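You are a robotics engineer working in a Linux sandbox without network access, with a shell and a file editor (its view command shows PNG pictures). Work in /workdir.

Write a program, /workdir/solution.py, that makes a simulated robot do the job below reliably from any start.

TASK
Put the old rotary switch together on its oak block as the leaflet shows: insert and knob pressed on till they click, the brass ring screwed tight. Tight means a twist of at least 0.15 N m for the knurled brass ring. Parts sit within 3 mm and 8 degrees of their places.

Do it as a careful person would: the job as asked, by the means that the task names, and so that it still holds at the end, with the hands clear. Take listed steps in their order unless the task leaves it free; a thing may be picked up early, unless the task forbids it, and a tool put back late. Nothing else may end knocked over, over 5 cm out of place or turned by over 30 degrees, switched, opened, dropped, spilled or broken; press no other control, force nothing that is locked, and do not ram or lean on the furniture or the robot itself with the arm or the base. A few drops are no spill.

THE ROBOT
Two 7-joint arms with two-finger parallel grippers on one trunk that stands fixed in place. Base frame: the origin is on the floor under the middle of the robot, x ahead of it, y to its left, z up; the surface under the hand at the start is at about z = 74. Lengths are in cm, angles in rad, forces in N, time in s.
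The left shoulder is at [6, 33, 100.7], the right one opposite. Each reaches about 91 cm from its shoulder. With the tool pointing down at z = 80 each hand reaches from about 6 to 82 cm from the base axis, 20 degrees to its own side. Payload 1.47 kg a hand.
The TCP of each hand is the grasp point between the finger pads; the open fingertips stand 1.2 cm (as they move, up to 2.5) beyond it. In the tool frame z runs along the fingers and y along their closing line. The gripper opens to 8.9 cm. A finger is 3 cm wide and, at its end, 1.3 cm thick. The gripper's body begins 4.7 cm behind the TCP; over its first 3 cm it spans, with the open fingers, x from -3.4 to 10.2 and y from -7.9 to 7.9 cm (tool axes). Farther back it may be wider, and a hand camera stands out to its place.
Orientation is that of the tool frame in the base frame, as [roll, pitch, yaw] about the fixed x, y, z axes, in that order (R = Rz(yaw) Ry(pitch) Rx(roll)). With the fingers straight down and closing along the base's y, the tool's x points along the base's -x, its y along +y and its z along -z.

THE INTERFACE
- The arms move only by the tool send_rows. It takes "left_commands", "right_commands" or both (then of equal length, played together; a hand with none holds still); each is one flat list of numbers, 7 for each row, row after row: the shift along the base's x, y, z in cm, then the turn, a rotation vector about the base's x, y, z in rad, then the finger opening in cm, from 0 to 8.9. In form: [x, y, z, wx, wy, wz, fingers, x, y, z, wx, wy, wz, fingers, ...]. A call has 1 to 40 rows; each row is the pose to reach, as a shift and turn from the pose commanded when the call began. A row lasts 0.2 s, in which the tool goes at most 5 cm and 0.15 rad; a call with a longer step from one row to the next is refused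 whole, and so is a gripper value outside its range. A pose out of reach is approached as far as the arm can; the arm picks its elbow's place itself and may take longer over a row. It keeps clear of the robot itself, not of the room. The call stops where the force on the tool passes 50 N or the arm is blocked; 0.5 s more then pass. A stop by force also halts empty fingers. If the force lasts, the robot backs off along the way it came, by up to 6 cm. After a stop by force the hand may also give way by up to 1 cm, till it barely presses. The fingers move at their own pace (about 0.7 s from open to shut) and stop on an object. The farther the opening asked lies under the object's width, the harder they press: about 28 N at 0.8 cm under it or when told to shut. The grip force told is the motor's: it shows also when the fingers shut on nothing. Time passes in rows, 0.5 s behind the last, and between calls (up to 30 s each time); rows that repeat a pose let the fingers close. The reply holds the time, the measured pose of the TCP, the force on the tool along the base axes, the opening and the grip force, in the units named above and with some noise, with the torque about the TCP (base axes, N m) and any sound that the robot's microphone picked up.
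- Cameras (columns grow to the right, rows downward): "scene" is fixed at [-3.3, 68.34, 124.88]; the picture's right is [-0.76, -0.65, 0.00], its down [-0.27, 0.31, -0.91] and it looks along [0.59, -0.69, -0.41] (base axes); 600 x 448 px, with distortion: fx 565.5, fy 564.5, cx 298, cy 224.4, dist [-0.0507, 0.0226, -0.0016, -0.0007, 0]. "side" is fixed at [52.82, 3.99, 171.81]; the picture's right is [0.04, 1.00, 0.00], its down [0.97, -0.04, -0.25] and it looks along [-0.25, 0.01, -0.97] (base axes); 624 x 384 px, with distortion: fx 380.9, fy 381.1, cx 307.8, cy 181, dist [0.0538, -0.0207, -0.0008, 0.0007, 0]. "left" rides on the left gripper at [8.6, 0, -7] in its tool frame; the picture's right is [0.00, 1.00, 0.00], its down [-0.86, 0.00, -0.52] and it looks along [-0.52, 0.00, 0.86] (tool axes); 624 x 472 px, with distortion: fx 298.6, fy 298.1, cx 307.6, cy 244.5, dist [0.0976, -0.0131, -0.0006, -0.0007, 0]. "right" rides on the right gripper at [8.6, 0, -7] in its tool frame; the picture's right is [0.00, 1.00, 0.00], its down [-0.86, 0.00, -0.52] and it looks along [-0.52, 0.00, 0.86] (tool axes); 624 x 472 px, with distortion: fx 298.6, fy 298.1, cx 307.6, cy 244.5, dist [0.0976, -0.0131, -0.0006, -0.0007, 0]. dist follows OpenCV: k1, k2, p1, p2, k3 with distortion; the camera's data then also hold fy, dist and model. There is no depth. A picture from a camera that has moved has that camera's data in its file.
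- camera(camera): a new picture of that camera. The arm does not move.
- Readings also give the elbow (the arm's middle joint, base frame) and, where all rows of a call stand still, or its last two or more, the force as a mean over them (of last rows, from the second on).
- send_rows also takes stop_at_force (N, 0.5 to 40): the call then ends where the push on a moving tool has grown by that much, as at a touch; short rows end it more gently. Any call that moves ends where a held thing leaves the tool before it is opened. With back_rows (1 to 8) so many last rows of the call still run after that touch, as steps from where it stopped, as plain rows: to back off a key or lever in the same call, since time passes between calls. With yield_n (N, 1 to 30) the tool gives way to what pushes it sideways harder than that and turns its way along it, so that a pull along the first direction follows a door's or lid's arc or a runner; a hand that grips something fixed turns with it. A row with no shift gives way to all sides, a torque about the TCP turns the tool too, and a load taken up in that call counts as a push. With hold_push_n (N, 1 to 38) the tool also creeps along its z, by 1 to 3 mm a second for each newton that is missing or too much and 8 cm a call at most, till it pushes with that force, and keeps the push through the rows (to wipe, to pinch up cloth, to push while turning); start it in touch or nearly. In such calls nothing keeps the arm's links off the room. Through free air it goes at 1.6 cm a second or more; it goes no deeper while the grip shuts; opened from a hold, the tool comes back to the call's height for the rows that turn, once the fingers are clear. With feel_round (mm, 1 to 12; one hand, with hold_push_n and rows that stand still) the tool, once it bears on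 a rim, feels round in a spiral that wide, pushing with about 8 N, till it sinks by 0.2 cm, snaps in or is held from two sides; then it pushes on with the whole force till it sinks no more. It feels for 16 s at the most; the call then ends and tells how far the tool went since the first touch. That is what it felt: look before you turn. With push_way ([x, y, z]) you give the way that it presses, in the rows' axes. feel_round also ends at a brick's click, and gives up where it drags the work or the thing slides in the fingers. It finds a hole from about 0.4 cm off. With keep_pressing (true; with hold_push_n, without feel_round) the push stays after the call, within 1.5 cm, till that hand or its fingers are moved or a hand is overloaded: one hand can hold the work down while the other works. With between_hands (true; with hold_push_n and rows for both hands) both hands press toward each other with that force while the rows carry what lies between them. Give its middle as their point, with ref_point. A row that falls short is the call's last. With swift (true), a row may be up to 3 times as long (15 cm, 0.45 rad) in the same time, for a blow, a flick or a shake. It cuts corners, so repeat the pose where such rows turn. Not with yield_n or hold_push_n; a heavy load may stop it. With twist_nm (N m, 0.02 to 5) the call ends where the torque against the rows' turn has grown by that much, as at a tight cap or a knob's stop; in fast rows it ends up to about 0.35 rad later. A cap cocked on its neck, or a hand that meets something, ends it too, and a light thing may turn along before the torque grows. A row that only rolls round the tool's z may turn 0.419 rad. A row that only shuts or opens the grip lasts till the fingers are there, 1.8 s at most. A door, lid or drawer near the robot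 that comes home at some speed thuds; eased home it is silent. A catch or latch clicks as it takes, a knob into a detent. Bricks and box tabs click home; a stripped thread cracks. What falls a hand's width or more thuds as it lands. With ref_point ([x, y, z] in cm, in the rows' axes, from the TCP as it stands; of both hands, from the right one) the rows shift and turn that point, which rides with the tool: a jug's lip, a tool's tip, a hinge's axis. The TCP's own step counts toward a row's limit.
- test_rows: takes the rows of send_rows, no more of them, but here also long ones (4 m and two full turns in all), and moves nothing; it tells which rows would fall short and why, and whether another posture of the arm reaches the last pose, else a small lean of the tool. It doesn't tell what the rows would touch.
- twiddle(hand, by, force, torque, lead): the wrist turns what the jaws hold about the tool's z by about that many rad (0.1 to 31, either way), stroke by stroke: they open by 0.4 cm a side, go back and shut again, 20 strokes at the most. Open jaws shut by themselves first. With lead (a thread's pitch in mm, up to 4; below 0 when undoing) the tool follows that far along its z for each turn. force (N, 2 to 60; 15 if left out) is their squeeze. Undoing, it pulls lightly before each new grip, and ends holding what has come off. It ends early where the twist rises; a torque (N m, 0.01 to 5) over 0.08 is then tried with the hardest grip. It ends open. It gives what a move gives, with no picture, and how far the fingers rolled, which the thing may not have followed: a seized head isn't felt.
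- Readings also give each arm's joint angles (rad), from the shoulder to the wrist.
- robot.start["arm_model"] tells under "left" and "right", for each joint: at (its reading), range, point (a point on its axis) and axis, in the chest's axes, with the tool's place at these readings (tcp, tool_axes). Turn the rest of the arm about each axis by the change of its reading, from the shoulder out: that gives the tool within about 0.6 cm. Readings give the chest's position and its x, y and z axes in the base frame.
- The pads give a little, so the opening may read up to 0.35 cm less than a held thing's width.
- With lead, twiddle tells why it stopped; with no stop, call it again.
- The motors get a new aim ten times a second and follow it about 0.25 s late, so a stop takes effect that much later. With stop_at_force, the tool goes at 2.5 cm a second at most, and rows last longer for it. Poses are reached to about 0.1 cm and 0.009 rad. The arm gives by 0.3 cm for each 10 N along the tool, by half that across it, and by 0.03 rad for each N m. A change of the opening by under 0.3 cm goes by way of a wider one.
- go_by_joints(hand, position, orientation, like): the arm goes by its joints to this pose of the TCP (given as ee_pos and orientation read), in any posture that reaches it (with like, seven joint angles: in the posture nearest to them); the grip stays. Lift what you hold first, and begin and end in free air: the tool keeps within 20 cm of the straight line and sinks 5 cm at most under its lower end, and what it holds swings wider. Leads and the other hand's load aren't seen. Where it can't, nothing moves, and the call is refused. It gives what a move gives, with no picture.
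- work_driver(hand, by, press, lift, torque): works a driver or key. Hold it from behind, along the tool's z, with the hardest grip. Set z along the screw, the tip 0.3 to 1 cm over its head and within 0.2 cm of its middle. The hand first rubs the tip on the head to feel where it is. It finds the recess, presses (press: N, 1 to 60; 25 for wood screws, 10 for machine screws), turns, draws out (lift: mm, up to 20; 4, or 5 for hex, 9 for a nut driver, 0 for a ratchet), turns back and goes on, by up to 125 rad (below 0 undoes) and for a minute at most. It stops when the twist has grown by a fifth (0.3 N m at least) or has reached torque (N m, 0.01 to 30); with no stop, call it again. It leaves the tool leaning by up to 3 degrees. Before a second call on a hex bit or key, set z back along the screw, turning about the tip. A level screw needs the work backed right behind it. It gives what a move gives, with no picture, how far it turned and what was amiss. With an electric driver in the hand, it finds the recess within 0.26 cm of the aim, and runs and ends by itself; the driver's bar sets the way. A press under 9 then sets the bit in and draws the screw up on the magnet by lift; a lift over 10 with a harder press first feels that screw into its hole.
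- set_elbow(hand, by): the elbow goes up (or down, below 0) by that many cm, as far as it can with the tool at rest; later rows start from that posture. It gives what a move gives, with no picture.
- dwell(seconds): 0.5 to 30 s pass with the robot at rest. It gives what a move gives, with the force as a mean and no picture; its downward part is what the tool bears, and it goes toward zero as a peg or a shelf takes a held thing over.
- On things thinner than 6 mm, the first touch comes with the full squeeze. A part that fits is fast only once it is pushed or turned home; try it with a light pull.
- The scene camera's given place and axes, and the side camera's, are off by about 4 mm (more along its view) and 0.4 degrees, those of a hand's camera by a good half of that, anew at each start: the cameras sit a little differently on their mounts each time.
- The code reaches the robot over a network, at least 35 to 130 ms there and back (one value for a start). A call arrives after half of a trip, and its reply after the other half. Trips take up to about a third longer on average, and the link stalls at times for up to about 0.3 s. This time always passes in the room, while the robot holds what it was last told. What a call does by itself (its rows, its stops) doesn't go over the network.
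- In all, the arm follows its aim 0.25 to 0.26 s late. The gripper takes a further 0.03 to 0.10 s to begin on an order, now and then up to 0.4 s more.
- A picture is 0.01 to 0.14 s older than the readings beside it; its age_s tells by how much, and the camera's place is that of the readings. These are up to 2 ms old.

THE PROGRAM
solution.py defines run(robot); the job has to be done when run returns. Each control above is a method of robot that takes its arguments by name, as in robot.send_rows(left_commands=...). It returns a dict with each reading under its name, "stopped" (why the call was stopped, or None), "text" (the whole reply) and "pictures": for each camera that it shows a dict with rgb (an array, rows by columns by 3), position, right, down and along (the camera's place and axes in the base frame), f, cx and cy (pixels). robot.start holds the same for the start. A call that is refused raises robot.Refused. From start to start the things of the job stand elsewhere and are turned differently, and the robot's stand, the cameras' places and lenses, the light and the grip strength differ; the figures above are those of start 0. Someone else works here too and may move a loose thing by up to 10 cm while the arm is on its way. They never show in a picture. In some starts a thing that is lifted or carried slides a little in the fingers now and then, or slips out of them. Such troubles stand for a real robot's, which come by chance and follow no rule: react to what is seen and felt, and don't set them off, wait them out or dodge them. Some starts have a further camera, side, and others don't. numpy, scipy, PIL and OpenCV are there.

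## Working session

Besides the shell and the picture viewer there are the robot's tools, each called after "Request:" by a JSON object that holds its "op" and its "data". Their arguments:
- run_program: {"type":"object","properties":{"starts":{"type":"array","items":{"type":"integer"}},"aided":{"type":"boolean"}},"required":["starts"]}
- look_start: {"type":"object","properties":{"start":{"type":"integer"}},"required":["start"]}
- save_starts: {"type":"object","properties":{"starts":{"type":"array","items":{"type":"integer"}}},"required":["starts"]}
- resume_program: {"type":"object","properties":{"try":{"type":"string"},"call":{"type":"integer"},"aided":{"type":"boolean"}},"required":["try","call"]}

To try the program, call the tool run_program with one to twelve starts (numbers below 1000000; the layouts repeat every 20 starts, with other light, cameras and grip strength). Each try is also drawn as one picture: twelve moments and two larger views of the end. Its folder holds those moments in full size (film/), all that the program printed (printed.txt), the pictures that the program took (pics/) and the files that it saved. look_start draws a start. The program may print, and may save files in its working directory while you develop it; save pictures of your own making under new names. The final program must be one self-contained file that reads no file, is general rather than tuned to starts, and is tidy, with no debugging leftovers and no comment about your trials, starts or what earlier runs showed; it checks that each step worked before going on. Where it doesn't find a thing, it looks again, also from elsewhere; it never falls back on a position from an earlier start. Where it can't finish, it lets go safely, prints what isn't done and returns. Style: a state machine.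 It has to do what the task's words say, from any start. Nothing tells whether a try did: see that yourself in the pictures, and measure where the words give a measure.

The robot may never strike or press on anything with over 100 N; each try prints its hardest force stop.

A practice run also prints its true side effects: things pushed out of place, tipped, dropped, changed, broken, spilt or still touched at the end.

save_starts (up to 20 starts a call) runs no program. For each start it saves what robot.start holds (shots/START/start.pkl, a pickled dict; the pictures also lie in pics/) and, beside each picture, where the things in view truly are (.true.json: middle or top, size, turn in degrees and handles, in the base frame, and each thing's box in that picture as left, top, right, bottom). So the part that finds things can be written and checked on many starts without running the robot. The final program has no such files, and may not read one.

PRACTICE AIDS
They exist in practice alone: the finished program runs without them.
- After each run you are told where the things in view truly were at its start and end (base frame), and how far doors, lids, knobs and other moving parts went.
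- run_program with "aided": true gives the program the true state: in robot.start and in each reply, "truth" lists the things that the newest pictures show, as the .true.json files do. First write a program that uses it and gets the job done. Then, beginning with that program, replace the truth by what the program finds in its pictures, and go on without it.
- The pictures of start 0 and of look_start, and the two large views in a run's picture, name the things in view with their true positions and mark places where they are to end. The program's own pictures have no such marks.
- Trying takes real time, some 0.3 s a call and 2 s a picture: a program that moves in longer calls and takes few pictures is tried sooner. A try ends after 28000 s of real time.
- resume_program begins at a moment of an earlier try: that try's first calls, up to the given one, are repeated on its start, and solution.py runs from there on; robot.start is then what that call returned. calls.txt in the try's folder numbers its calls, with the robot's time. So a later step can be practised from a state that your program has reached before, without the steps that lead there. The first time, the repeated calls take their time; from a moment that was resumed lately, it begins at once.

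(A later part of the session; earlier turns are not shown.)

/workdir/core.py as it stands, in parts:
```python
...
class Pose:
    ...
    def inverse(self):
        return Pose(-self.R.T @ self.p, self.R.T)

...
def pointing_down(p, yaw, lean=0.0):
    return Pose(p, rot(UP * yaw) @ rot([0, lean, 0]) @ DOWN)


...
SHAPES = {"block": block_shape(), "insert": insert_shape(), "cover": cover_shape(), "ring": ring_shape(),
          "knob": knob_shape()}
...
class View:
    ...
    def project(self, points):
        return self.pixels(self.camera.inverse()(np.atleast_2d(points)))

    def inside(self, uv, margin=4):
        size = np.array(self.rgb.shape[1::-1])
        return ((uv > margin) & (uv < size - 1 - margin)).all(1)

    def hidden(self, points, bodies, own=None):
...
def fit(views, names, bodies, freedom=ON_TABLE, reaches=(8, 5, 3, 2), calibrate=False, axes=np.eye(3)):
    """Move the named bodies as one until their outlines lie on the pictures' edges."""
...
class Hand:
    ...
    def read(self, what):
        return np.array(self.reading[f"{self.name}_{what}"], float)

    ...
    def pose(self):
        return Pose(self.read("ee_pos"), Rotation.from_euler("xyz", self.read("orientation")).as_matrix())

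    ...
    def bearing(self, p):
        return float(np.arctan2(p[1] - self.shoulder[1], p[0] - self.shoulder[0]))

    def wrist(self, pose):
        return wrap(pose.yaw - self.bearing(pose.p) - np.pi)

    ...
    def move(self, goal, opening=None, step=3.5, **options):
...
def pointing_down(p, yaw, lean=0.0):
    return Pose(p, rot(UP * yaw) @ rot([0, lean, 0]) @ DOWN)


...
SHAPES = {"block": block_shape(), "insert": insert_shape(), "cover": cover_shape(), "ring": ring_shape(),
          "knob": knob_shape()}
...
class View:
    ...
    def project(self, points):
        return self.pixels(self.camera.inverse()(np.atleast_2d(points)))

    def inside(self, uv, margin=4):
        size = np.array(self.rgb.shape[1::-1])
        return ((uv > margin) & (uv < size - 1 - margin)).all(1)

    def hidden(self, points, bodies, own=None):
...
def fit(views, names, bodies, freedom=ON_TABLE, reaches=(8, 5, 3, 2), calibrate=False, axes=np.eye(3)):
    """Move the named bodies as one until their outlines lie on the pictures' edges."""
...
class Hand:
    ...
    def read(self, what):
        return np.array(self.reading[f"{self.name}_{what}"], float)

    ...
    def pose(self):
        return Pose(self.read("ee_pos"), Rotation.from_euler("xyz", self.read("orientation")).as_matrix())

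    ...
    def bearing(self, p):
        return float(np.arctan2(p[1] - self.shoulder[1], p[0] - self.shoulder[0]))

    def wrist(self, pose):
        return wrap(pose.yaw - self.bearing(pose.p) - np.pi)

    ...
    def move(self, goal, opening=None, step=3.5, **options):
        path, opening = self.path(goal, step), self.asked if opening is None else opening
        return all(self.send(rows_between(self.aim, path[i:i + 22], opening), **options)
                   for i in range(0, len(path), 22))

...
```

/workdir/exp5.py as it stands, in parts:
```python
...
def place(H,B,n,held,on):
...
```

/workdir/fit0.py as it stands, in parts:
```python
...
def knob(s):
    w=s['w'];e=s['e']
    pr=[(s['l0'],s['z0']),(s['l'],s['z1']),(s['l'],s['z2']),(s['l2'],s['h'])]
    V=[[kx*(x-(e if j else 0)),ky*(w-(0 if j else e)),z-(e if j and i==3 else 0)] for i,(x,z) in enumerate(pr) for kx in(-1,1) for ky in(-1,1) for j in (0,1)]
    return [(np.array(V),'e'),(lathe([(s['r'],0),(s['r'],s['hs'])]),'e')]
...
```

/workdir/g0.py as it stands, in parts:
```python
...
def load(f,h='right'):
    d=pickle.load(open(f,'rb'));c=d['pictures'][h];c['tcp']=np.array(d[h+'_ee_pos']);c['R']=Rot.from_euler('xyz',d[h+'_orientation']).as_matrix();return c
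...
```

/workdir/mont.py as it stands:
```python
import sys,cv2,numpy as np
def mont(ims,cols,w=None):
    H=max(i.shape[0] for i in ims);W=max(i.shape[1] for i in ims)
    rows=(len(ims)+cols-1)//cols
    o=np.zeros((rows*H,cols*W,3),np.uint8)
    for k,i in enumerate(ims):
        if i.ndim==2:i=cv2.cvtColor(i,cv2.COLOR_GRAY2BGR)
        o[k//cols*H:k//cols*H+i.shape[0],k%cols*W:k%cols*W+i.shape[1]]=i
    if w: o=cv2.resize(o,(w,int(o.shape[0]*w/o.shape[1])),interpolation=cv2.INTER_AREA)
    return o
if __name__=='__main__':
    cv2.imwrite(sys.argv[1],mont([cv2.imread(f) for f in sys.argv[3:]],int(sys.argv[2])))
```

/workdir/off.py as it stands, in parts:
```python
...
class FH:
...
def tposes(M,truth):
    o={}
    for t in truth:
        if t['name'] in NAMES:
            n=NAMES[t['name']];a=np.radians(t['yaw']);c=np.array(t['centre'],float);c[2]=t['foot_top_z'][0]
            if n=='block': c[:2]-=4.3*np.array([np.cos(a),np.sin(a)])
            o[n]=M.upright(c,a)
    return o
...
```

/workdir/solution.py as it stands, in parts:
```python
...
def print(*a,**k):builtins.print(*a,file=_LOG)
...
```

```bash
cd /workdir && cat > exp8.py <<'E'

def run(robot):
    L=Hand(robot,'left');H=Hand(robot,'right')
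    L.move(pointing_down([32,38,104],L.bearing([32,38])+np.pi))
    for p in([30,-15],[45,-15],[35,8],[32,-34]):
        out=[]
        for a in(2.6,2.2,1.8,1.2,.5,-.5,-1.2,-1.8,-2.2,-2.6):
            y=H.bearing(p)+np.pi+a;o=f'{a}:'
            for z in(92,84,92,84):
                H.move(pointing_down([*p,z],y));e=H.read('elbow');o+=f" {e[1]:.0f}"
            out.append(o+f" x{e[0]:.0f} z{e[2]:.0f} j{H.read('joint angles')[6]:.1f}"+(' !' if 'hardest' in H.reading['text'] else ''))
        print(p);print('\n'.join(' | '.join(out[i:i+5]) for i in(0,5)))
E
cat core.py exp8.py > solution.py
```

```text
(no output)
```

Request:
{"op": "run_program", "data": {"starts": [14], "aided": true}}

```text
start 14: the program ran to its end; ended at 271 s after 167 calls; force stops 0; side effects: none; picture: runs/015_start14/film.png
truly, at the start (base frame, cm): oak switch block middle [34.7, -40.1, 75.5], turned 1.0 degrees; round switch cover middle [27.9, -28.7, 75.3], turned 146.0 degrees; porcelain switch insert middle [32.1, 10.1, 76.4], turned 77.0 degrees; knurled brass ring middle [37.3, -10.4, 74.4], turned 154.0 degrees; cream wing knob middle [40.1, -19.0, 75.2], turned 10.0 degrees; switch leaflet middle [63.5, -16.6, 87.3], turned -75.0 degrees
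truly, at the end (base frame, cm): oak switch block middle [34.7, -40.1, 75.5], turned 1.0 degrees; round switch cover middle [27.9, -28.7, 75.3], turned 146.0 degrees; porcelain switch insert middle [32.1, 10.1, 76.4], turned 77.0 degrees; knurled brass ring middle [37.3, -10.4, 74.4], turned 154.0 degrees; cream wing knob middle [40.1, -19.0, 75.2], turned 10.0 degrees; two-hole fuse cover middle [35.0, 41.0, 75.8], turned -8.0 degrees; switch leaflet middle [63.5, -16.6, 87.3], turned -75.0 degrees; slate fuse board middle [39.0, 62.0, 77.1], turned -92.0 degrees
[30, -15]
2.6: -38 -36 -38 -35 x1 z130 j-2.6 | 2.2: -37 -35 -37 -35 x0 z130 j-2.3 | 1.8: -36 -34 -36 -34 x-0 z130 j-1.9 | 1.2: -34 -33 -35 -33 x-1 z130 j-1.4 | 0.5: -33 -31 -33 -31 x-2 z129 j-0.7
-0.5: -29 -28 -29 -28 x-4 z128 j0.1 | -1.2: -26 -26 -27 -26 x-6 z127 j0.7 | -1.8: -24 -23 -24 -23 x-8 z125 j1.2 | -2.2: -22 -21 -22 -21 x-9 z124 j1.6 | -2.6: -20 -19 -20 -19 x-10 z122 j1.9
[45, -15]
2.6: -31 -31 -31 -31 x13 z130 j-2.6 | 2.2: -31 -31 -31 -31 x13 z130 j-2.2 | 1.8: -31 -30 -31 -31 x13 z129 j-1.8 | 1.2: -31 -31 -31 -31 x13 z130 j-1.2 | 0.5: -31 -31 -31 -31 x13 z130 j-0.5
-0.5: -31 -31 -31 -31 x13 z130 j0.5 | -1.2: -31 -31 -31 -31 x13 z130 j1.2 | -1.8: -31 -31 -31 -31 x13 z129 j1.8 | -2.2: -31 -31 -31 -31 x13 z130 j2.2 | -2.6: -31 -31 -31 -31 x12 z130 j2.6
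[35, 8]
2.6: -28 -26 -28 -26 x19 z126 j-2.3 | 2.2: -27 -26 -28 -26 x19 z127 j-2.0 | 1.8: -27 -26 -27 -26 x18 z127 j-1.6 | 1.2: -27 -25 -27 -25 x17 z127 j-1.0 | 0.5: -27 -25 -27 -25 x17 z127 j-0.3
-0.5: -26 -24 -26 -24 x16 z127 j0.6 | -1.2: -26 -24 -26 -24 x16 z127 j1.3 | -1.8: -26 -23 -26 -24 x15 z127 j1.9 | -2.2: -26 -23 -26 -23 x15 z127 j2.3 | -2.6: -26 -23 -26 -23 x15 z128 j2.6
[32, -34]
2.6: -47 -45 -46 -45 x-5 z126 j-2.2 | 2.2: -45 -42 -44 -43 x-5 z127 j-1.8 | 1.8: -43 -41 -43 -41 x-5 z127 j-1.5 | 1.2: -40 -39 -40 -39 x-5 z128 j-1.0 | 0.5: -37 -36 -37 -36 x-5 z128 j-0.3
-0.5: -33 -33 -33 -33 x-5 z129 j0.5 | -1.2: -30 -31 -30 -31 x-4 z128 j1.1 | -1.8: -28 -28 -27 -28 x-4 z128 j1.6 | -2.2: -26 -27 -26 -27 x-4 z128 j2.0 | -2.6: -24 -26 -24 -26 x-4 z128 j2.3
```

```bash
cd /workdir && cat > exp8.py <<'E'

def run(robot):
    L=Hand(robot,'left');H=Hand(robot,'right')
    def go(H,g,a=None):
        j=H.read('joint angles');t=H.reading['time']
        j[[0,2,4,6]]=-H.side*H.bearing(g.p),0,0,H.side*(H.wrist(g) if a is None else a)
        try:r=robot.go_by_joints(hand=H.name,position=g.p.tolist(),orientation=Rotation.from_matrix(g.R).as_euler('xyz').tolist(),like=j.tolist())
        except robot.Refused as e:print('refused',g,e);return
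        H.reading=r;H.aim=g
        print(H.name[0],np.round(g.p),f"dt{r['time']-t:.1f}",np.round(H.pose.p-g.p,2),np.round(H.read('joint angles'),2),np.round(H.read('elbow')),[l for l in r['text'].split('\n') if not l.startswith(('left_','right_','chest','time'))])
    go(L,pointing_down([32,36,104],L.bearing([32,36])+np.pi));H.reading=L.reading
    go(H,H.pose)
    for p,a,lean in(([30,-15,90],2.9,0),([30,-15,90],-2.9,0),([45,-15,86],1,0),([35,8,86],2.5,0),([35,8,86],2.5,.35),([26,-25,86],-1,-.3),([55,15,86],-1,0),([60,15,86],-1,0),([32,-34,104],0,0)):
        go(H,pointing_down(p,H.bearing(p)+np.pi+a,lean))
E
cat core.py exp8.py > solution.py
```

```text
(no output)
```

Request:
{"op": "run_program", "data": {"starts": [14], "aided": true}}

```text
start 14: the program ran to its end; ended at 38 s after 11 calls; force stops 0; side effects: none; picture: runs/016_start14/film.png
truly, at the start (base frame, cm): oak switch block middle [34.7, -40.1, 75.5], turned 1.0 degrees; round switch cover middle [27.9, -28.7, 75.3], turned 146.0 degrees; porcelain switch insert middle [32.1, 10.1, 76.4], turned 77.0 degrees; knurled brass ring middle [37.3, -10.4, 74.4], turned 154.0 degrees; cream wing knob middle [40.1, -19.0, 75.2], turned 10.0 degrees; switch leaflet middle [63.5, -16.6, 87.3], turned -75.0 degrees
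truly, at the end (base frame, cm): oak switch block middle [34.7, -40.1, 75.5], turned 1.0 degrees; round switch cover middle [27.9, -28.7, 75.3], turned 146.0 degrees; porcelain switch insert middle [32.1, 10.1, 76.4], turned 77.0 degrees; knurled brass ring middle [37.3, -10.4, 74.4], turned 154.0 degrees; cream wing knob middle [40.1, -19.0, 75.2], turned 10.0 degrees; two-hole fuse cover middle [35.0, 41.0, 75.8], turned -8.0 degrees; slate fuse board middle [39.0, 62.0, 77.1], turned -92.0 degrees; switch leaflet middle [66.0, -14.1, 87.3], turned -82.0 degrees
l [ 32.  36. 104.] dt3.5 [ 0.   -0.07 -0.04] [-0.12 -0.76  0.    2.46  0.    1.44  0.  ] [-10.  31. 126.] []
r [ 43. -47. 102.] dt1.9 [0.02 0.03 0.02] [-0.38 -0.27  0.01  2.16  0.    1.26  2.76] [  3. -32. 130.] []
r [ 30. -15.  90.] dt6.8 [-0.07 -0.01 -0.06] [ 1.06 -0.56 -0.41  2.72 -0.26  0.96 -2.69] [  2. -44. 128.] []
r [ 30. -15.  90.] dt6.9 [-0.02  0.01 -0.03] [ 0.6  -0.51  0.04  2.72  0.03  0.93  2.88] [ -2. -38. 129.] []
r [ 45. -15.  86.] dt5.1 [0.   0.02 0.03] [ 0.54  0.03 -0.11  2.34  0.01  0.78 -1.01] [ 11. -31. 130.] []
r [35.  8. 86.] dt2.4 [ 0.01  0.06 -0.01] [ 0.7   0.25  0.27  2.06 -0.09  0.84 -2.44] [ 14. -24. 128.] []
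r [35.  8. 86.] dt1.2 [0.06 0.04 0.06] [ 0.62  0.47  0.3   1.73  0.06  1.25 -2.57] [ 20. -21. 125.] []
r [ 26. -25.  86.] dt4.1 [ 0.01  0.02 -0.02] [-0.23 -0.64  0.43  2.86  0.48  1.17  0.45] [ -7. -28. 127.] []
r [55. 15. 86.] dt3.0 [-0.01  0.03 -0.03] [ 0.76  0.89  0.03  1.02 -0.03  1.22  1.01] [ 25. -15. 115.] []
refused <[60. 15. 86.] yaw 164.3 z [0. 0.]> it found no way there; nothing moved
r [ 32. -34. 104.] dt2.6 [-0.06  0.02  0.  ] [-0.04 -0.78  0.    2.47  0.    1.44  0.  ] [-11. -33. 125.] []
```

```bash
cd /workdir && cat > st.py <<'E'
import pickle,json,glob,numpy as np,cv2
import off
from scipy.spatial.transform import Rotation
def start_views(M,s):
    d=pickle.load(open(f'shots/{s}/start.pkl','rb'));T={}
    for f in glob.glob(f'shots/{s}/pics/*.true.json'):
        j=json.load(open(f))
        for t in (j if isinstance(j,list) else j.get('things',j)):T[t['name']]=t
    V=[]
    for h in('left','right'):
        p=d['pictures'][h];tool=M.Pose(d[h+'_ee_pos'],Rotation.from_euler('xyz',d[h+'_orientation']).as_matrix())
        cam=M.Pose(p['position'],Rotation.from_matrix(np.c_[p['right'],p['down'],p['along']]).as_matrix())
        V.append(M.View(p,off.FH(tool.inverse()@cam),tool,d[h+'_opening']))
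    return V,off.tposes(M,T.values()),T
E
cat > t5.py <<'E'
import core as M, st, numpy as np, cv2
from mont import mont
S={};ims=[];tab=[]
for s in range(20):
    V,B,T=st.start_views(M,s)
    for v in V:
        f=np.log(cv2.GaussianBlur(v.rgb.astype(np.float32),(0,0),.8)+6)
        F=np.dstack([f[...,1],f[...,0]-f[...,1],f[...,1]-f[...,2]])
        g=np.array([[x,y,74] for x in range(26,54) for y in range(-40,30)],float);uv=v.project(g);k=v.inside(uv)&~v.hidden(g,{});uv=uv[k].astype(int)
        t=F[uv[:,1],uv[:,0]];m=np.median(t,0);F=F-m;tab.append(np.r_[m,np.percentile(t-m,[10,90],axis=0).T.ravel()])
        for n in B:
            if not v.inside(v.project(B[n].p),25)[0] or v.hidden(B[n].p[None],{})[0]:continue
            b,q=M.fit([v],[n],B,reaches=(8,5,3,2))
            if q<.7:continue
            pc=M.SHAPES[n][0];mask=np.zeros(F.shape[:2],np.uint8);cv2.fillConvexPoly(mask,cv2.convexHull(v.project(b[n](pc.points)).astype(np.int32)),1);mask=cv2.erode(mask,np.ones((3,3)))
            S.setdefault(n,[]).append(np.percentile(F[mask>0],[20,50,80],axis=0).T.ravel())
        if v is V[1] and s in(1,3,6,9,12,17):
            ims.append(v.rgb[...,::-1]);ims.append(np.clip(F[...,1]*600+60,0,255).astype(np.uint8));ims.append(np.clip(F[...,2]*250+100,0,255).astype(np.uint8))
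np.set_printoptions(precision=2,suppress=True,linewidth=200)
print('table L a b | 10/90');print(np.percentile(tab,[0,50,100],axis=0))
for n in S:print(n,len(S[n]),'L20 50 80|a|b');print(np.percentile(S[n],[0,50,100],axis=0))
cv2.imwrite('tmp/g.png',mont(ims,6,1900))
E
python t5.py
```

```text
table L a b | 10/90
[[ 4.43 -0.18  0.04 -0.49  0.03 -0.03  0.01 -0.06  0.  ]
 [ 4.73 -0.08  0.15 -0.29  0.13 -0.01  0.13 -0.01  0.02]
 [ 4.96 -0.02  0.22 -0.04  0.39 -0.01  0.38 -0.    0.23]]
block 34 L20 50 80|a|b
[[-0.7  -0.51 -0.42  0.22  0.29  0.33 -0.    0.08  0.13]
 [-0.53 -0.35 -0.25  0.34  0.4   0.41  0.2   0.28  0.32]
 [-0.19 -0.03  0.06  0.4   0.43  0.45  0.28  0.34  0.37]]
cover 30 L20 50 80|a|b
[[-1.35 -1.09 -0.96  0.26  0.33  0.36 -0.02  0.01  0.04]
 [-1.03 -0.89 -0.8   0.31  0.36  0.4   0.01  0.04  0.08]
 [-0.88 -0.74 -0.68  0.36  0.42  0.44  0.04  0.07  0.1 ]]
ring 27 L20 50 80|a|b
[[-1.48 -0.49 -0.33  0.17  0.25  0.27  0.25  0.42  0.49]
 [-0.93 -0.28 -0.1   0.23  0.29  0.31  0.38  0.47  0.57]
 [-0.56 -0.11  0.25  0.28  0.31  0.34  0.47  0.54  0.7 ]]
insert 31 L20 50 80|a|b
[[-0.35 -0.08  0.19  0.07  0.09  0.14 -0.08 -0.06 -0.01]
 [-0.18  0.08  0.28  0.11  0.12  0.17 -0.06 -0.03  0.06]
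 [ 0.11  0.5   0.64  0.13  0.14  0.2  -0.04 -0.02  0.11]]
knob 28 L20 50 80|a|b
[[-0.28 -0.12  0.19  0.1   0.12  0.13  0.06  0.07  0.09]
 [ 0.13  0.26  0.32  0.14  0.15  0.15  0.08  0.09  0.1 ]
 [ 0.3   0.41  0.5   0.16  0.16  0.17  0.1   0.14  0.16]]
```

View /workdir/tmp/g.png

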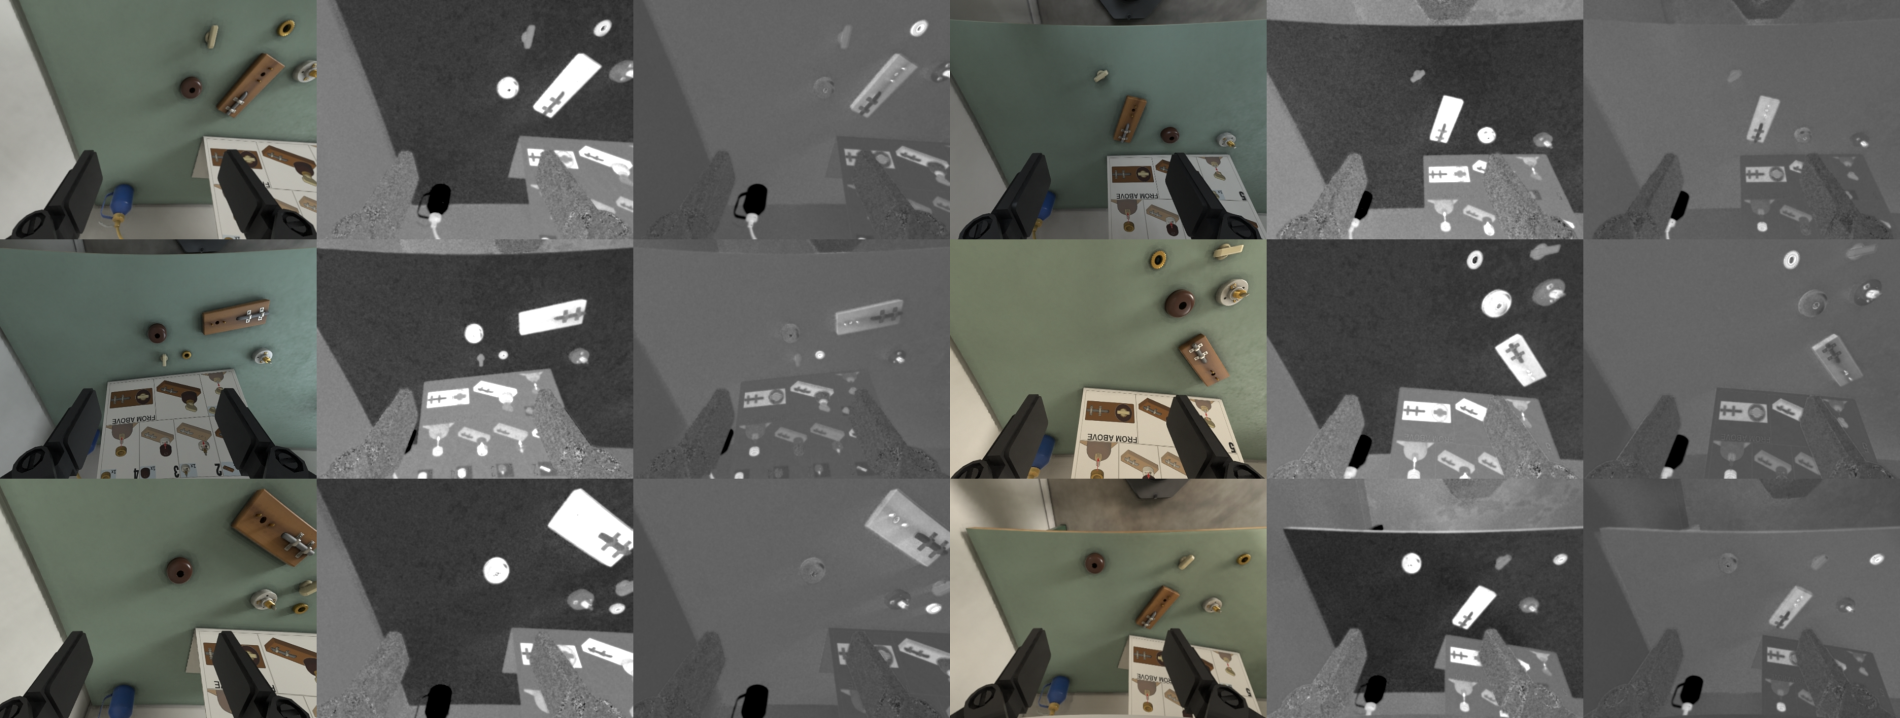

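```bash
cd /workdir && mkdir -p src && cat > src/a_geometry.py <<'E'
"""Put the rotary switch together on its oak block: insert, cover, screw ring and wing knob.

Things are found in the hand cameras' pictures by their colours and then measured by fitting their outlines.
A state machine fetches one part after the other, seats it, and checks it by sound, force and sight.
Lengths are in cm, angles in rad, forces in N and torques in N m.
"""
from collections import Counter, namedtuple
from enum import Enum, auto

import cv2
import numpy as np
from scipy.ndimage import gaussian_filter1d
from scipy.optimize import least_squares
from scipy.spatial import ConvexHull
from scipy.spatial.transform import Rotation

TABLE = 74.0
UP = np.array([0.0, 0.0, 1.0])
DOWN = np.diag([-1.0, 1.0, -1.0])


# ---------------------------------------------------------------- poses

def rot(vector):
    return cv2.Rodrigues(np.asarray(vector, float))[0]


def rotvec(matrix):
    return Rotation.from_matrix(matrix).as_rotvec()


def wrap(angle, period=2 * np.pi):
    return (angle + period / 2) % period - period / 2


class Pose:
    def __init__(self, p=(0, 0, 0), R=np.eye(3)):
        self.p, self.R = np.array(p, float), np.array(R, float)

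    def __matmul__(self, other):
        return Pose(self.p + self.R @ other.p, self.R @ other.R)

    def __call__(self, points):
        return np.asarray(points) @ self.R.T + self.p

    def inverse(self):
        return Pose(-self.R.T @ self.p, self.R.T)

    def shifted(self, by):
        return Pose(self.p + by, self.R)

    def at_height(self, z):
        return Pose([*self.p[:2], z], self.R)

    @property
    def yaw(self):
        return float(np.arctan2(-self.R[0, 1], self.R[1, 1]))

    @property
    def tilt(self):
        return float(np.arccos(np.clip(self.R[2, 2], -1, 1)))


def upright(p, yaw=0.0):
    return Pose(p, rot(UP * yaw))


def pointing_down(p, yaw, lean=0.0):
    """A tool pose; at yaw 0 the camera is on the robot's side, and a positive lean raises it."""
    return Pose(p, rot(UP * yaw) @ rot([0, lean, 0]) @ DOWN)


# ---------------------------------------------------------------- shapes

# Hues as (log red/green, log green/blue), counted from the table's own hue.
HUES = {"table": (0, 0), "white": (0.10, -0.04), "cream": (0.15, 0.09), "oak": (0.40, 0.28), "brown": (0.36, 0.04),
        "brass": (0.29, 0.47), "blue": (-0.4, -0.6)}
COLOUR = {name: index for index, name in enumerate([*HUES, "unknown"])}


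def lathe(profile, x=0.0, facets=48):
    a = np.arange(facets) * 2 * np.pi / facets
    return np.vstack([np.c_[x + r * np.cos(a), r * np.sin(a), np.full(facets, z)] for r, z in profile])


def box(xs, ys, zs):
    return np.array([[x, y, z] for x in xs for y in ys for z in zs], float)


class Piece:
    """A convex piece of a thing, or the flat mouth of a hole. Only traced pieces have an exact outline."""

    def __init__(self, points, colour="unknown", traced=True, solid=True):
        self.points, self.colour, self.traced, self.solid = points, COLOUR[colour], traced, solid
        self.planes = np.unique(ConvexHull(points).equations.round(6), axis=0) if solid else None

    def hides(self, eye, points):
        a = self.planes[:, :3] @ eye + self.planes[:, 3] + 0.012
        b = (points - eye) @ self.planes[:, :3].T
        t = -a / np.where(abs(b) < 1e-9, 1e-9, b)
        return np.where(b < 0, t, 0).max(1) < np.minimum(np.where(b >= 0, t, 1).min(1), 0.995)


def hole(radius, z, x=0.0):
    return Piece(lathe([(radius, z)], x, 32), solid=False)


def block_shape():
    """The origin lies under the switch's axis, and x runs toward the cable's end."""
    body = np.vstack([box((-3.4, 11.8), (-2.77, 2.77), (0.13, 1.87)), box((-3.27, 11.67), (-2.9, 2.9), (0.13, 1.87)),
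                      box((-3.27, 11.67), (-2.77, 2.77), (0, 2.0))])
    pin = [(0.19, 2.0), (0.19, 2.8), (0.15, 2.98), (0.06, 3.1)]
    return [Piece(body, "oak"), hole(0.49, 2.0), Piece(box((3.9, 12.0), (-0.5, 0.5), (2.0, 3.0)), "white", False),
            *(Piece(lathe(pin, x, 12), "brass") for x in (-1.5, 1.5))]


def insert_shape():
    blade = np.vstack([box((-0.35, 0.35), (-0.14, 0.14), (3.62, 4.7)), box((-0.23, 0.23), (-0.04, 0.04), (4.89,))])
    return [Piece(lathe([(2.25, 0), (2.3, 0.05), (2.3, 1.53), (2.25, 1.58)]), "white"),
            hole(0.228, 1.58, -1.51), hole(0.228, 1.58, 1.51), Piece(lathe([(1.1, 1.58), (1.1, 2.3)]), "white", False),
            Piece(lathe([(0.69, 2.3), (0.69, 3.62)]), "brass"), Piece(blade, "white")]


def cover_shape():
    dome = [(1.5 + 1.13 * np.cos(t), 1.42 + 1.28 * np.sin(t)) for t in np.linspace(0, np.pi / 2, 7)]
    return [Piece(lathe([(2.7, 0)] + dome), "brown"), hole(0.748, 2.7)]


def ring_shape():
    return [Piece(lathe([(1.24, 0), (1.297, 0.06), (1.297, 0.84), (1.24, 0.9)]), "brass"), hole(0.728, 0.9)]


def knob_shape():
    side = [(1.42, 0.6, 0.08), (2.0, 1.3, 0.08), (2.0, 2.09, -0.08), (1.6, 2.49, -0.08)]
    wing = [box((-x, x), (-0.42, 0.42), (z,)) for x, z, _ in side]
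    wing += [box((0.08 - x, x - 0.08), (-0.5, 0.5), (z + inward,)) for x, z, inward in side]
    return [Piece(lathe([(1.09, 0), (1.09, 0.58), (0.7, 1.0)]), "cream"), Piece(np.vstack(wing), "cream")]


SHAPES = {"block": block_shape(), "insert": insert_shape(), "cover": cover_shape(), "ring": ring_shape(),
          "knob": knob_shape()}


def fingertip(opening):
    """How far the fingertips stand beyond the TCP."""
    return np.sqrt(5.5 ** 2 - (opening / 2 - 0.9) ** 2) - 3.0


def finger_shape(opening):
    pieces, tip, inner = [], fingertip(opening), opening / 2
    for s in (-1, 1):
        pad = box((-1.6, 1.6), (s * (inner - 0.08), s * (inner + 1.5)), (tip - 5.5, tip + 0.1))
        link = np.vstack([box((-2, 2), (s * inner, s * (inner + 3.4)), (tip - 6, tip - 4.4)),
                          box((-2, 2), (s * 1.0, s * 6.0), (-6,))])
        pieces += [Piece(pad, traced=False), Piece(link, traced=False)]
    return pieces
E
cat > src/b_vision.py <<'E'


# ---------------------------------------------------------------- pictures

CELL = 0.25
CORNER = np.array([14.0, -66.0])
GRID = np.stack(np.meshgrid(np.arange(280), np.arange(500), indexing="ij"), -1) * CELL + CORNER


def paint(canvas, outline, value):
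    cv2.fillConvexPoly(canvas, cv2.convexHull(np.round(np.clip(outline, -2000, 2000) * 8).astype(np.int32)),
                       int(value), shift=3)


def disc(radius):
    return cv2.getStructuringElement(cv2.MORPH_ELLIPSE, (2 * round(radius) + 1,) * 2)


class View:
    """One picture of a hand's camera, with each pixel's colour class."""

    def __init__(self, picture, hand, tool, opening):
        self.hand, self.tool, self.fingers = hand, tool, finger_shape(opening)
        self.f = np.array([picture["f"], picture.get("fy", picture["f"])])
        self.centre = np.array([picture["cx"], picture["cy"]])
        self.dist = np.array(picture.get("dist", np.zeros(5)), float)
        rgb = picture["rgb"].astype(np.float32)
        r, g, b = rgb.transpose(2, 0, 1)
        self.channels = np.dstack([(r + g + b) / 3, 2 * (r - g), g - b])
        self.colours = self.classify(rgb)

    def classify(self, rgb):
        covered = np.zeros(rgb.shape[:2], np.uint8)
        for piece in self.fingers:
            paint(covered, self.project(self.tool(piece.points)), 1)
        r, g, b = np.log(cv2.GaussianBlur(rgb, (0, 0), 1.0) + 6).transpose(2, 0, 1)
        hue = np.dstack([r - g, g - b])
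        sample = hue[covered == 0][::7]
        sample = sample[abs(sample[:, 0] - np.percentile(sample[:, 0], 20)) < 0.03]
        hue -= np.median(sample, axis=0)
        colours = np.argmin([((hue - known) ** 2).sum(2) for known in HUES.values()], axis=0).astype(np.uint8)
        colours[cv2.dilate(covered, disc(3)) > 0] = COLOUR["unknown"]
        return colours

    @property
    def camera(self):
        return self.tool @ self.hand.mount

    def pixels(self, local):
        x, y = (local[:, :2] / np.maximum(local[:, 2:], 0.1)).T
        k1, k2, p1, p2, k3 = self.dist
        r2 = np.minimum(x * x + y * y, 3.0)
        s = 1 + r2 * (k1 + r2 * (k2 + r2 * k3))
        bent = np.c_[x * s + 2 * p1 * x * y + p2 * (r2 + 2 * x * x), y * s + p1 * (r2 + 2 * y * y) + 2 * p2 * x * y]
        return bent * self.f + self.centre

    def project(self, points):
        return self.pixels(self.camera.inverse()(np.atleast_2d(points)))

    def inside(self, uv, margin=4):
        size = np.array(self.colours.shape[::-1])
        return ((uv > margin) & (uv < size - 1 - margin)).all(1)

    def reaches(self, point, span):
        """Shrinking search widths in pixels, from a span in cm at this point."""
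        width = span * self.f[0] / np.linalg.norm(point - self.camera.p)
        return np.geomspace(np.clip(width, 4, 16), 2, 5).round()

    def plan(self, height):
        """The colours as if seen from straight above, at this height over the table."""
        points = np.c_[GRID.reshape(-1, 2), np.full(GRID[..., 0].size, TABLE + height)]
        uv = np.clip(self.project(points), -9, 2000).reshape(GRID.shape).astype(np.float32)
        return cv2.remap(self.colours, uv, None, cv2.INTER_NEAREST, borderValue=COLOUR["unknown"])

    def hidden(self, points, bodies, own=None):
        out = np.zeros(len(points), bool)
        for pieces, pose in [(self.fingers, self.tool)] + [(SHAPES[n], p) for n, p in bodies.items()]:
            back = pose.inverse()
            eye, local = back(self.camera.p), back(points)
            for piece in pieces:
                if piece.solid and piece is not own:
                    out |= piece.hides(eye, local)
        return out

    def outline(self, name, bodies, step=2.5):
        """The visible points of a thing's outline: in its own frame, in the picture, and their normals there."""
        pose, found = bodies[name], []
        to_camera = self.camera.inverse() @ pose
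        for piece in SHAPES[name]:
            if not piece.traced:
                continue
            local = to_camera(piece.points)
            flat = (local[:, :2] / np.maximum(local[:, 2:], 0.1) * self.f).astype(np.float32)
            a = cv2.convexHull(flat, returnPoints=False).ravel()
            b = np.roll(a, -1)
            length = np.linalg.norm(flat[b] - flat[a], axis=1)
            run = np.r_[0, np.cumsum(length)]
            at = np.arange(0.5, min(run[-1], 3000), step)
            k = np.searchsorted(run, at, "right") - 1
            along = piece.points[b[k]] - piece.points[a[k]]
            points = piece.points[a[k]] + along * ((at - run[k]) / length[k])[:, None]
            along /= np.linalg.norm(along, axis=1, keepdims=True)
            found.append(np.c_[points, along][~self.hidden(pose(points), bodies, piece)])
        points, along = np.hsplit(np.vstack(found), 2)
        uv = self.pixels(to_camera(points))
        t = self.pixels(to_camera(points + 0.01 * along)) - uv
        t /= np.linalg.norm(t, axis=1, keepdims=True) + 1e-9
        keep = self.inside(uv)
        return points[keep], uv[keep], np.c_[t[:, 1], -t[:, 0]][keep]

    def edges(self, uv, normal, reach):
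        """How far along its normal each point is from the picture's nearest strong edge, and whether there is one."""
        s = np.arange(-reach - 2, reach + 2.01, 0.5)
        across = uv[:, None] + s[:, None] * normal[:, None]
        side = np.c_[-normal[:, 1], normal[:, 0]][:, None]
        profile = sum(cv2.remap(self.channels, (across + k * side).astype(np.float32), None, cv2.INTER_CUBIC,
                                borderMode=cv2.BORDER_REPLICATE) for k in (-1, 0, 1)) / 3
        slope = 2 * np.linalg.norm(gaussian_filter1d(profile, 1.2, axis=1, order=1), axis=2)
        peak = np.zeros(slope.shape, bool)
        peak[:, 4:-4] = (slope[:, 4:-4] >= slope[:, 3:-5]) & (slope[:, 4:-4] > slope[:, 5:-3])
        score = np.where(peak, slope * np.exp(-0.5 * (s / reach) ** 2), 0)
        i, row = np.clip(score.argmax(1), 1, len(s) - 2), np.arange(len(uv))
        a, b, c = slope[row, i - 1], slope[row, i], slope[row, i + 1]
        return s[i] + 0.25 * (a - c) / np.minimum(a - 2 * b + c, -1e-6), score.max(1) > 3

    def agreement(self, names, bodies):
        """The share of these things' visible area that has the right colour; 0 if too little of them shows."""
        unknown = COLOUR["unknown"]
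        drawn, whole = np.full(self.colours.shape, unknown, np.uint8), 0.0
        for name in [*names, *(n for n in bodies if n not in names and bodies[n].p[2] > TABLE + 4)]:
            for piece in SHAPES[name]:
                uv = self.project(bodies[name](piece.points))
                paint(drawn, uv, piece.colour if name in names else unknown)
                if name in names and piece.solid:
                    whole = max(whole, cv2.contourArea(cv2.convexHull(uv.astype(np.float32))))
        shown = (drawn != unknown) & (self.colours != unknown)
        if shown.sum() < max(30, 0.4 * whole):
            return 0.0
        return float(KINSHIP[drawn[shown], self.colours[shown]].mean())

    def darkness(self, points, bodies):
        uv = self.project(points)[~self.hidden(points, bodies)]
        if not len(uv):
            return -255.0
        return -float(cv2.remap(self.channels, uv[None].astype(np.float32), None, cv2.INTER_LINEAR)[..., 0].mean())


def kinship():
    """How well a seen colour class stands for an expected one."""
    table = np.eye(len(COLOUR), dtype=np.float32)
    for a, b in (("white", "cream"), ("oak", "brass"), ("oak", "brown")):
        table[COLOUR[a], COLOUR[b]] = table[COLOUR[b], COLOUR[a]] = 0.4
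    return table


KINSHIP = kinship()

# How freely a fit may shift along and turn about x, y and z.
LEVEL = (1.0, 1.0, 1e-4, 1e-4, 1e-4, 0.5)
STACKED = (0.05, 0.05, 1.0, 1e-4, 1e-4, 0.3)
IN_HAND = (0.5, 0.05, 1.0, 0.01, 0.1, 0.1)


def fit(views, names, bodies, span, freedom=LEVEL, axes=np.eye(3), calibrate=False):
    """Move the named bodies as one until their outlines lie on the pictures' edges, sought within span.

    Returns the bodies and the share of the outline that found an edge. With calibrate the camera's mount is fitted too.
    """
    bodies, hand = dict(bodies), views[0].hand
    prior = 1 / np.r_[freedom, [0.4] * 3, [0.006] * 3][:12 if calibrate else 6] ** 2
    moved, quality = np.zeros(len(prior)), 0.0
    for reach in views[0].reaches(bodies[names[0]].p, span):
        matches, count = [], 0
        for view in views:
            for name in names:
                points, uv, normal = view.outline(name, bodies)
                if len(points):
                    offset, seen = view.edges(uv, normal, reach)
                    matches.append((view, name, points[seen], (uv + offset[:, None] * normal)[seen], normal[seen]))
                    count += len(points)
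        if count < 15:
            return bodies, 0.0
        for _ in range(3):
            pivot, rows, errors = bodies[names[0]].p, [], []
            for view, name, points, target, normal in matches:
                camera, world = view.camera, bodies[name](points)
                local = camera.inverse()(world)
                uv = view.pixels(local)
                g = np.stack([((view.pixels(local + e) - uv) * normal).sum(1) for e in np.eye(3) * 1e-4], 1) / 1e-4
                w = g @ camera.R.T
                rows.append(np.c_[w @ axes, np.cross(world - pivot, w) @ axes, -g, np.cross(g, local)])
                errors.append(((uv - target) * normal).sum(1))
            J, error = np.vstack(rows)[:, :len(prior)], np.concatenate(errors)
            weight = 1 / (1 + (error / max(0.4, reach / 5)) ** 2)
            normal_matrix = J.T @ (J * weight[:, None]) + np.diag(prior)
            step = -np.linalg.solve(normal_matrix, J.T @ (weight * error) + prior * moved)
            moved += step
            turn = rot(axes @ step[3:6])
            motion = Pose(pivot + axes @ step[:3] - turn @ pivot, turn)
            bodies.update({name: motion @ bodies[name] for name in names})
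            if calibrate:
                hand.mount = hand.mount @ Pose(step[6:9], rot(step[9:]))
            quality = float((abs(error) < 1.5).sum() / count)
    return bodies, quality


def candidates(plan, group, yaws, count=3):
    """Places (x, y, yaw) where the plan has the colours of a group of bodies, with bare table round them."""
    reach = max(np.linalg.norm(pose(piece.points)[:, :2], axis=1).max() for n, pose in group.items() for piece in SHAPES[n])
    half, unknown = int((reach + 2) / CELL), COLOUR["unknown"]
    likeness = KINSHIP[:, plan]
    best, best_yaw = np.zeros(plan.shape, np.float32), np.zeros(plan.shape)
    for yaw in yaws:
        drawn, solid = np.full((2 * half + 1,) * 2, unknown, np.uint8), np.zeros((2 * half + 1,) * 2, np.uint8)
        for name, pose in group.items():
            for piece in SHAPES[name]:
                outline = (upright([0, 0, 0], yaw) @ pose)(piece.points)[:, 1::-1] / CELL + half
                paint(drawn, outline, piece.colour)
                paint(solid, outline, 1)
        rim = (cv2.dilate(solid, disc(1.75 / CELL)) - cv2.dilate(solid, disc(0.75 / CELL))).astype(np.float32)
        inner = sum(cv2.filter2D(likeness[c], -1, (drawn == c).astype(np.float32))
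                    for c in np.unique(drawn) if c != unknown) / (drawn != unknown).sum()
        around = likeness[COLOUR["table"]] + 0.4 * likeness[unknown]
        score = inner * cv2.filter2D(around, -1, rim / rim.sum())
        best_yaw[score > best] = yaw
        best = np.maximum(best, score)
    found = []
    while len(found) < count and best.max() > 0.2:
        cell = np.unravel_index(best.argmax(), best.shape)
        found.append((*GRID[cell], best_yaw[cell]))
        best[np.linalg.norm(GRID - GRID[cell], axis=2) < min(reach, 3)] = 0
    return found
E
cat > src/c_scene.py <<'E'


# ---------------------------------------------------------------- what is known of the table

class Scene:
    """Where the things are, which of them are on the block, and where the table is bare."""

    def __init__(self):
        self.bodies, self.stack = {}, ["block"]
        self.bare = np.zeros(GRID.shape[:2], bool)
        self.room = np.zeros(self.bare.shape, np.float32)

    def note_table(self, view):
        """Extend the map of the distance to anything tall or unseen; small islands on the table are low things."""
        self.bare |= view.plan(0) == COLOUR["table"]
        blocked = (~self.bare & (GRID[..., 0] > 30)).astype(np.uint8)
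        blocked = cv2.morphologyEx(blocked, cv2.MORPH_OPEN, disc(5.5 / CELL))
        blocked = cv2.dilate(blocked, disc(2.5 / CELL)) & ~self.bare | blocked
        self.room = cv2.distanceTransform(1 - blocked, cv2.DIST_L2, 5) * CELL

    def room_at(self, points):
        cells = np.clip(np.round((points[..., :2] - CORNER) / CELL).astype(int), 0, np.array(self.bare.shape) - 1)
        return self.room[cells[..., 0], cells[..., 1]]

    def group(self, name):
        return self.stack if name == "block" else [name]

    def judge(self, view, name, bodies, span):
        """Fit a thing from a guess and rate the result by its edges and its colours."""
        names = self.group(name)
        bodies, quality = fit([view], names, bodies, span)
        if name == "insert" and quality > 0.5:
            holes = box((-1.51, 1.51), (0,), (1.6,))
            turns = [upright(bodies[name].p, yaw) for yaw in np.arange(0, np.pi, 0.06)]
            bodies[name] = max(turns, key=lambda pose: view.darkness(pose(holes), {name: pose}))
            bodies, quality = fit([view], names, bodies, 0.15)
        return min(quality, view.agreement(names, bodies) + 0.1), bodies

    def follow(self, view, name, span=0.7):
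        """Measure a thing near its known place. Returns whether it is there."""
        if name not in self.bodies:
            return False
        score, bodies = self.judge(view, name, self.bodies, span)
        if score > 0.6:
            self.bodies = bodies
        return score > 0.6

    def search(self, view, name):
        """Look for a thing in the whole picture. Returns whether it was found."""
        origin = self.bodies.get(name, Pose()).inverse()
        group = {n: origin @ self.bodies[n] if n != name else Pose() for n in self.group(name)}
        yaws = {"block": np.arange(0, np.pi, 0.1), "knob": np.arange(0, np.pi, 0.26)}.get(name, [0.0])
        middle = upright([-4.2, 0, 0]) if name == "block" else Pose()
        group = {n: middle @ pose for n, pose in group.items()}
        results = [(0.0, self.bodies)]
        for x, y, yaw in candidates(view.plan(1.0 if name == "ring" else 1.7), group, yaws):
            for turn in {"block": (0, np.pi), "knob": (0, -0.5, 0.5)}.get(name, (0,)):
                guess = {n: upright([x, y, TABLE], yaw + turn) @ pose for n, pose in group.items()}
                results.append(self.judge(view, name, {**self.bodies, **guess}, 1.0))
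            if max(score for score, _ in results) > 0.85:
                break
        score, bodies = max(results, key=lambda result: result[0])
        if score > 0.7:
            self.bodies = bodies
        self.last = sorted((round(s, 2) for s, _ in results), reverse=True)
        return score > 0.7
E
cat > build.sh <<'E'
#!/bin/bash
cat src/[a-e]_*.py > sol.py
E
chmod +x build.sh; ./build.sh; cat > t6.py <<'E'
import sol as M, st, numpy as np, cv2, time
from mont import mont
t0=time.time();n=0;E={};maps=[]
for s in range(20):
    V,B,T=st.start_views(M,s);line=''
    S0=M.Scene()
    for v in V:
        S=M.Scene();S0.note_table(v)
        for k in M.SHAPES:
            ok=S.search(v,k);n+=1
            pts=B[k](np.vstack([p.points for p in M.SHAPES[k]]));vis=(v.inside(v.project(pts))&~v.hidden(pts,{})).mean()
            if ok:
                e=np.linalg.norm(S.bodies[k].p-B[k].p);ey=np.degrees(M.wrap(S.bodies[k].yaw-B[k].yaw,2*np.pi if k=='block' else np.pi)) if k in('block','knob','insert') else 0
                E.setdefault(k,[]).append((e,abs(ey),S.last[0]))
                if e>1 or abs(ey)>10:line+=f' BAD {k} e{e:.1f} y{ey:.0f} vis{vis:.1f} {S.last}'
            elif vis>.9:line+=f' MISS {k} {S.last}'
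            elif S.last[0]>.5:line+=f' near {k} vis{vis:.1f} {S.last}'
    maps.append(np.clip(S0.room*25,0,200).astype(np.uint8)+55*S0.bare.astype(np.uint8))
    if line:print(s,line)
print((time.time()-t0)/n)
for k in E:print(k,len(E[k]),np.round(np.percentile(E[k],[0,50,100],axis=0).T,2).tolist())
cv2.imwrite('tmp/g.png',mont(maps,5,1500))
E
python t6.py
```

```text
1  near knob vis0.0 [0.68, 0.65, 0.58, 0.49, 0.44, 0.43, 0.42, 0.4, 0.2, 0.0] near insert vis0.6 [0.59, 0.42, 0.25, 0.0]
3  near knob vis0.0 [0.6, 0.59, 0.57, 0.55, 0.53, 0.53, 0.52, 0.5, 0.5, 0.0]
5  near block vis0.1 [0.67, 0.53, 0.47, 0.41, 0.0] near insert vis0.8 [0.57, 0.41, 0.34, 0.0]
6  MISS block [0.69, 0.61, 0.55, 0.53, 0.53, 0.47, 0.0] BAD insert e1.0 y90 vis1.0 [0.81, 0.55, 0.4, 0.0]
7  near knob vis0.0 [0.66, 0.6, 0.59, 0.46, 0.45, 0.43, 0.43, 0.41, 0.35, 0.0] MISS block [0.52, 0.43, 0.42, 0.41, 0.37, 0.36, 0.0] near insert vis0.0 [0.51, 0.48, 0.21, 0.0] near knob vis0.0 [0.53, 0.53, 0.51, 0.46, 0.45, 0.41, 0.27, 0.24, 0.22, 0.0]
9  BAD insert e0.1 y-78 vis1.0 [0.88, 0.0] MISS block [0.53, 0.43, 0.43, 0.4, 0.39, 0.34, 0.0] BAD insert e0.5 y-71 vis1.0 [0.92, 0.0]
11  near knob vis0.3 [0.61, 0.58, 0.58, 0.49, 0.49, 0.48, 0.29, 0.0, 0.0, 0.0]
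12  BAD insert e0.3 y-79 vis1.0 [0.87, 0.0] near cover vis0.2 [0.54, 0.4, 0.16, 0.0] BAD insert e0.1 y-85 vis1.0 [0.9, 0.0] MISS knob [0.56, 0.56, 0.56, 0.54, 0.53, 0.52, 0.51, 0.47, 0.0, 0.0]
14  BAD knob e0.0 y17 vis1.0 [0.72, 0.69, 0.47, 0.35, 0.3, 0.29, 0.23, 0.18, 0.16, 0.0]
15  near knob vis0.0 [0.57, 0.53, 0.53, 0.52, 0.5, 0.45, 0.41, 0.36, 0.34, 0.0]
17  BAD insert e0.4 y-74 vis1.0 [0.91, 0.0]
18  BAD insert e0.4 y-79 vis1.0 [0.91, 0.0]
19  BAD knob e28.0 y-19 vis0.0 [0.7, 0.68, 0.66, 0.6, 0.56, 0.54, 0.38, 0.35, 0.33, 0.0]
0.7257386267185211
block 32 [[0.05, 0.25, 0.68], [0.02, 0.19, 0.77], [0.71, 0.93, 0.97]]
cover 30 [[0.02, 0.28, 0.61], [0.0, 0.0, 0.0], [0.86, 0.9, 0.99]]
ring 30 [[0.04, 0.23, 0.63], [0.0, 0.0, 0.0], [0.71, 0.85, 1.0]]
insert 30 [[0.1, 0.27, 1.0], [0.02, 0.58, 89.85], [0.81, 0.92, 0.96]]
knob 31 [[0.02, 0.24, 27.98], [0.01, 0.66, 19.21], [0.7, 0.98, 1.0]]
```

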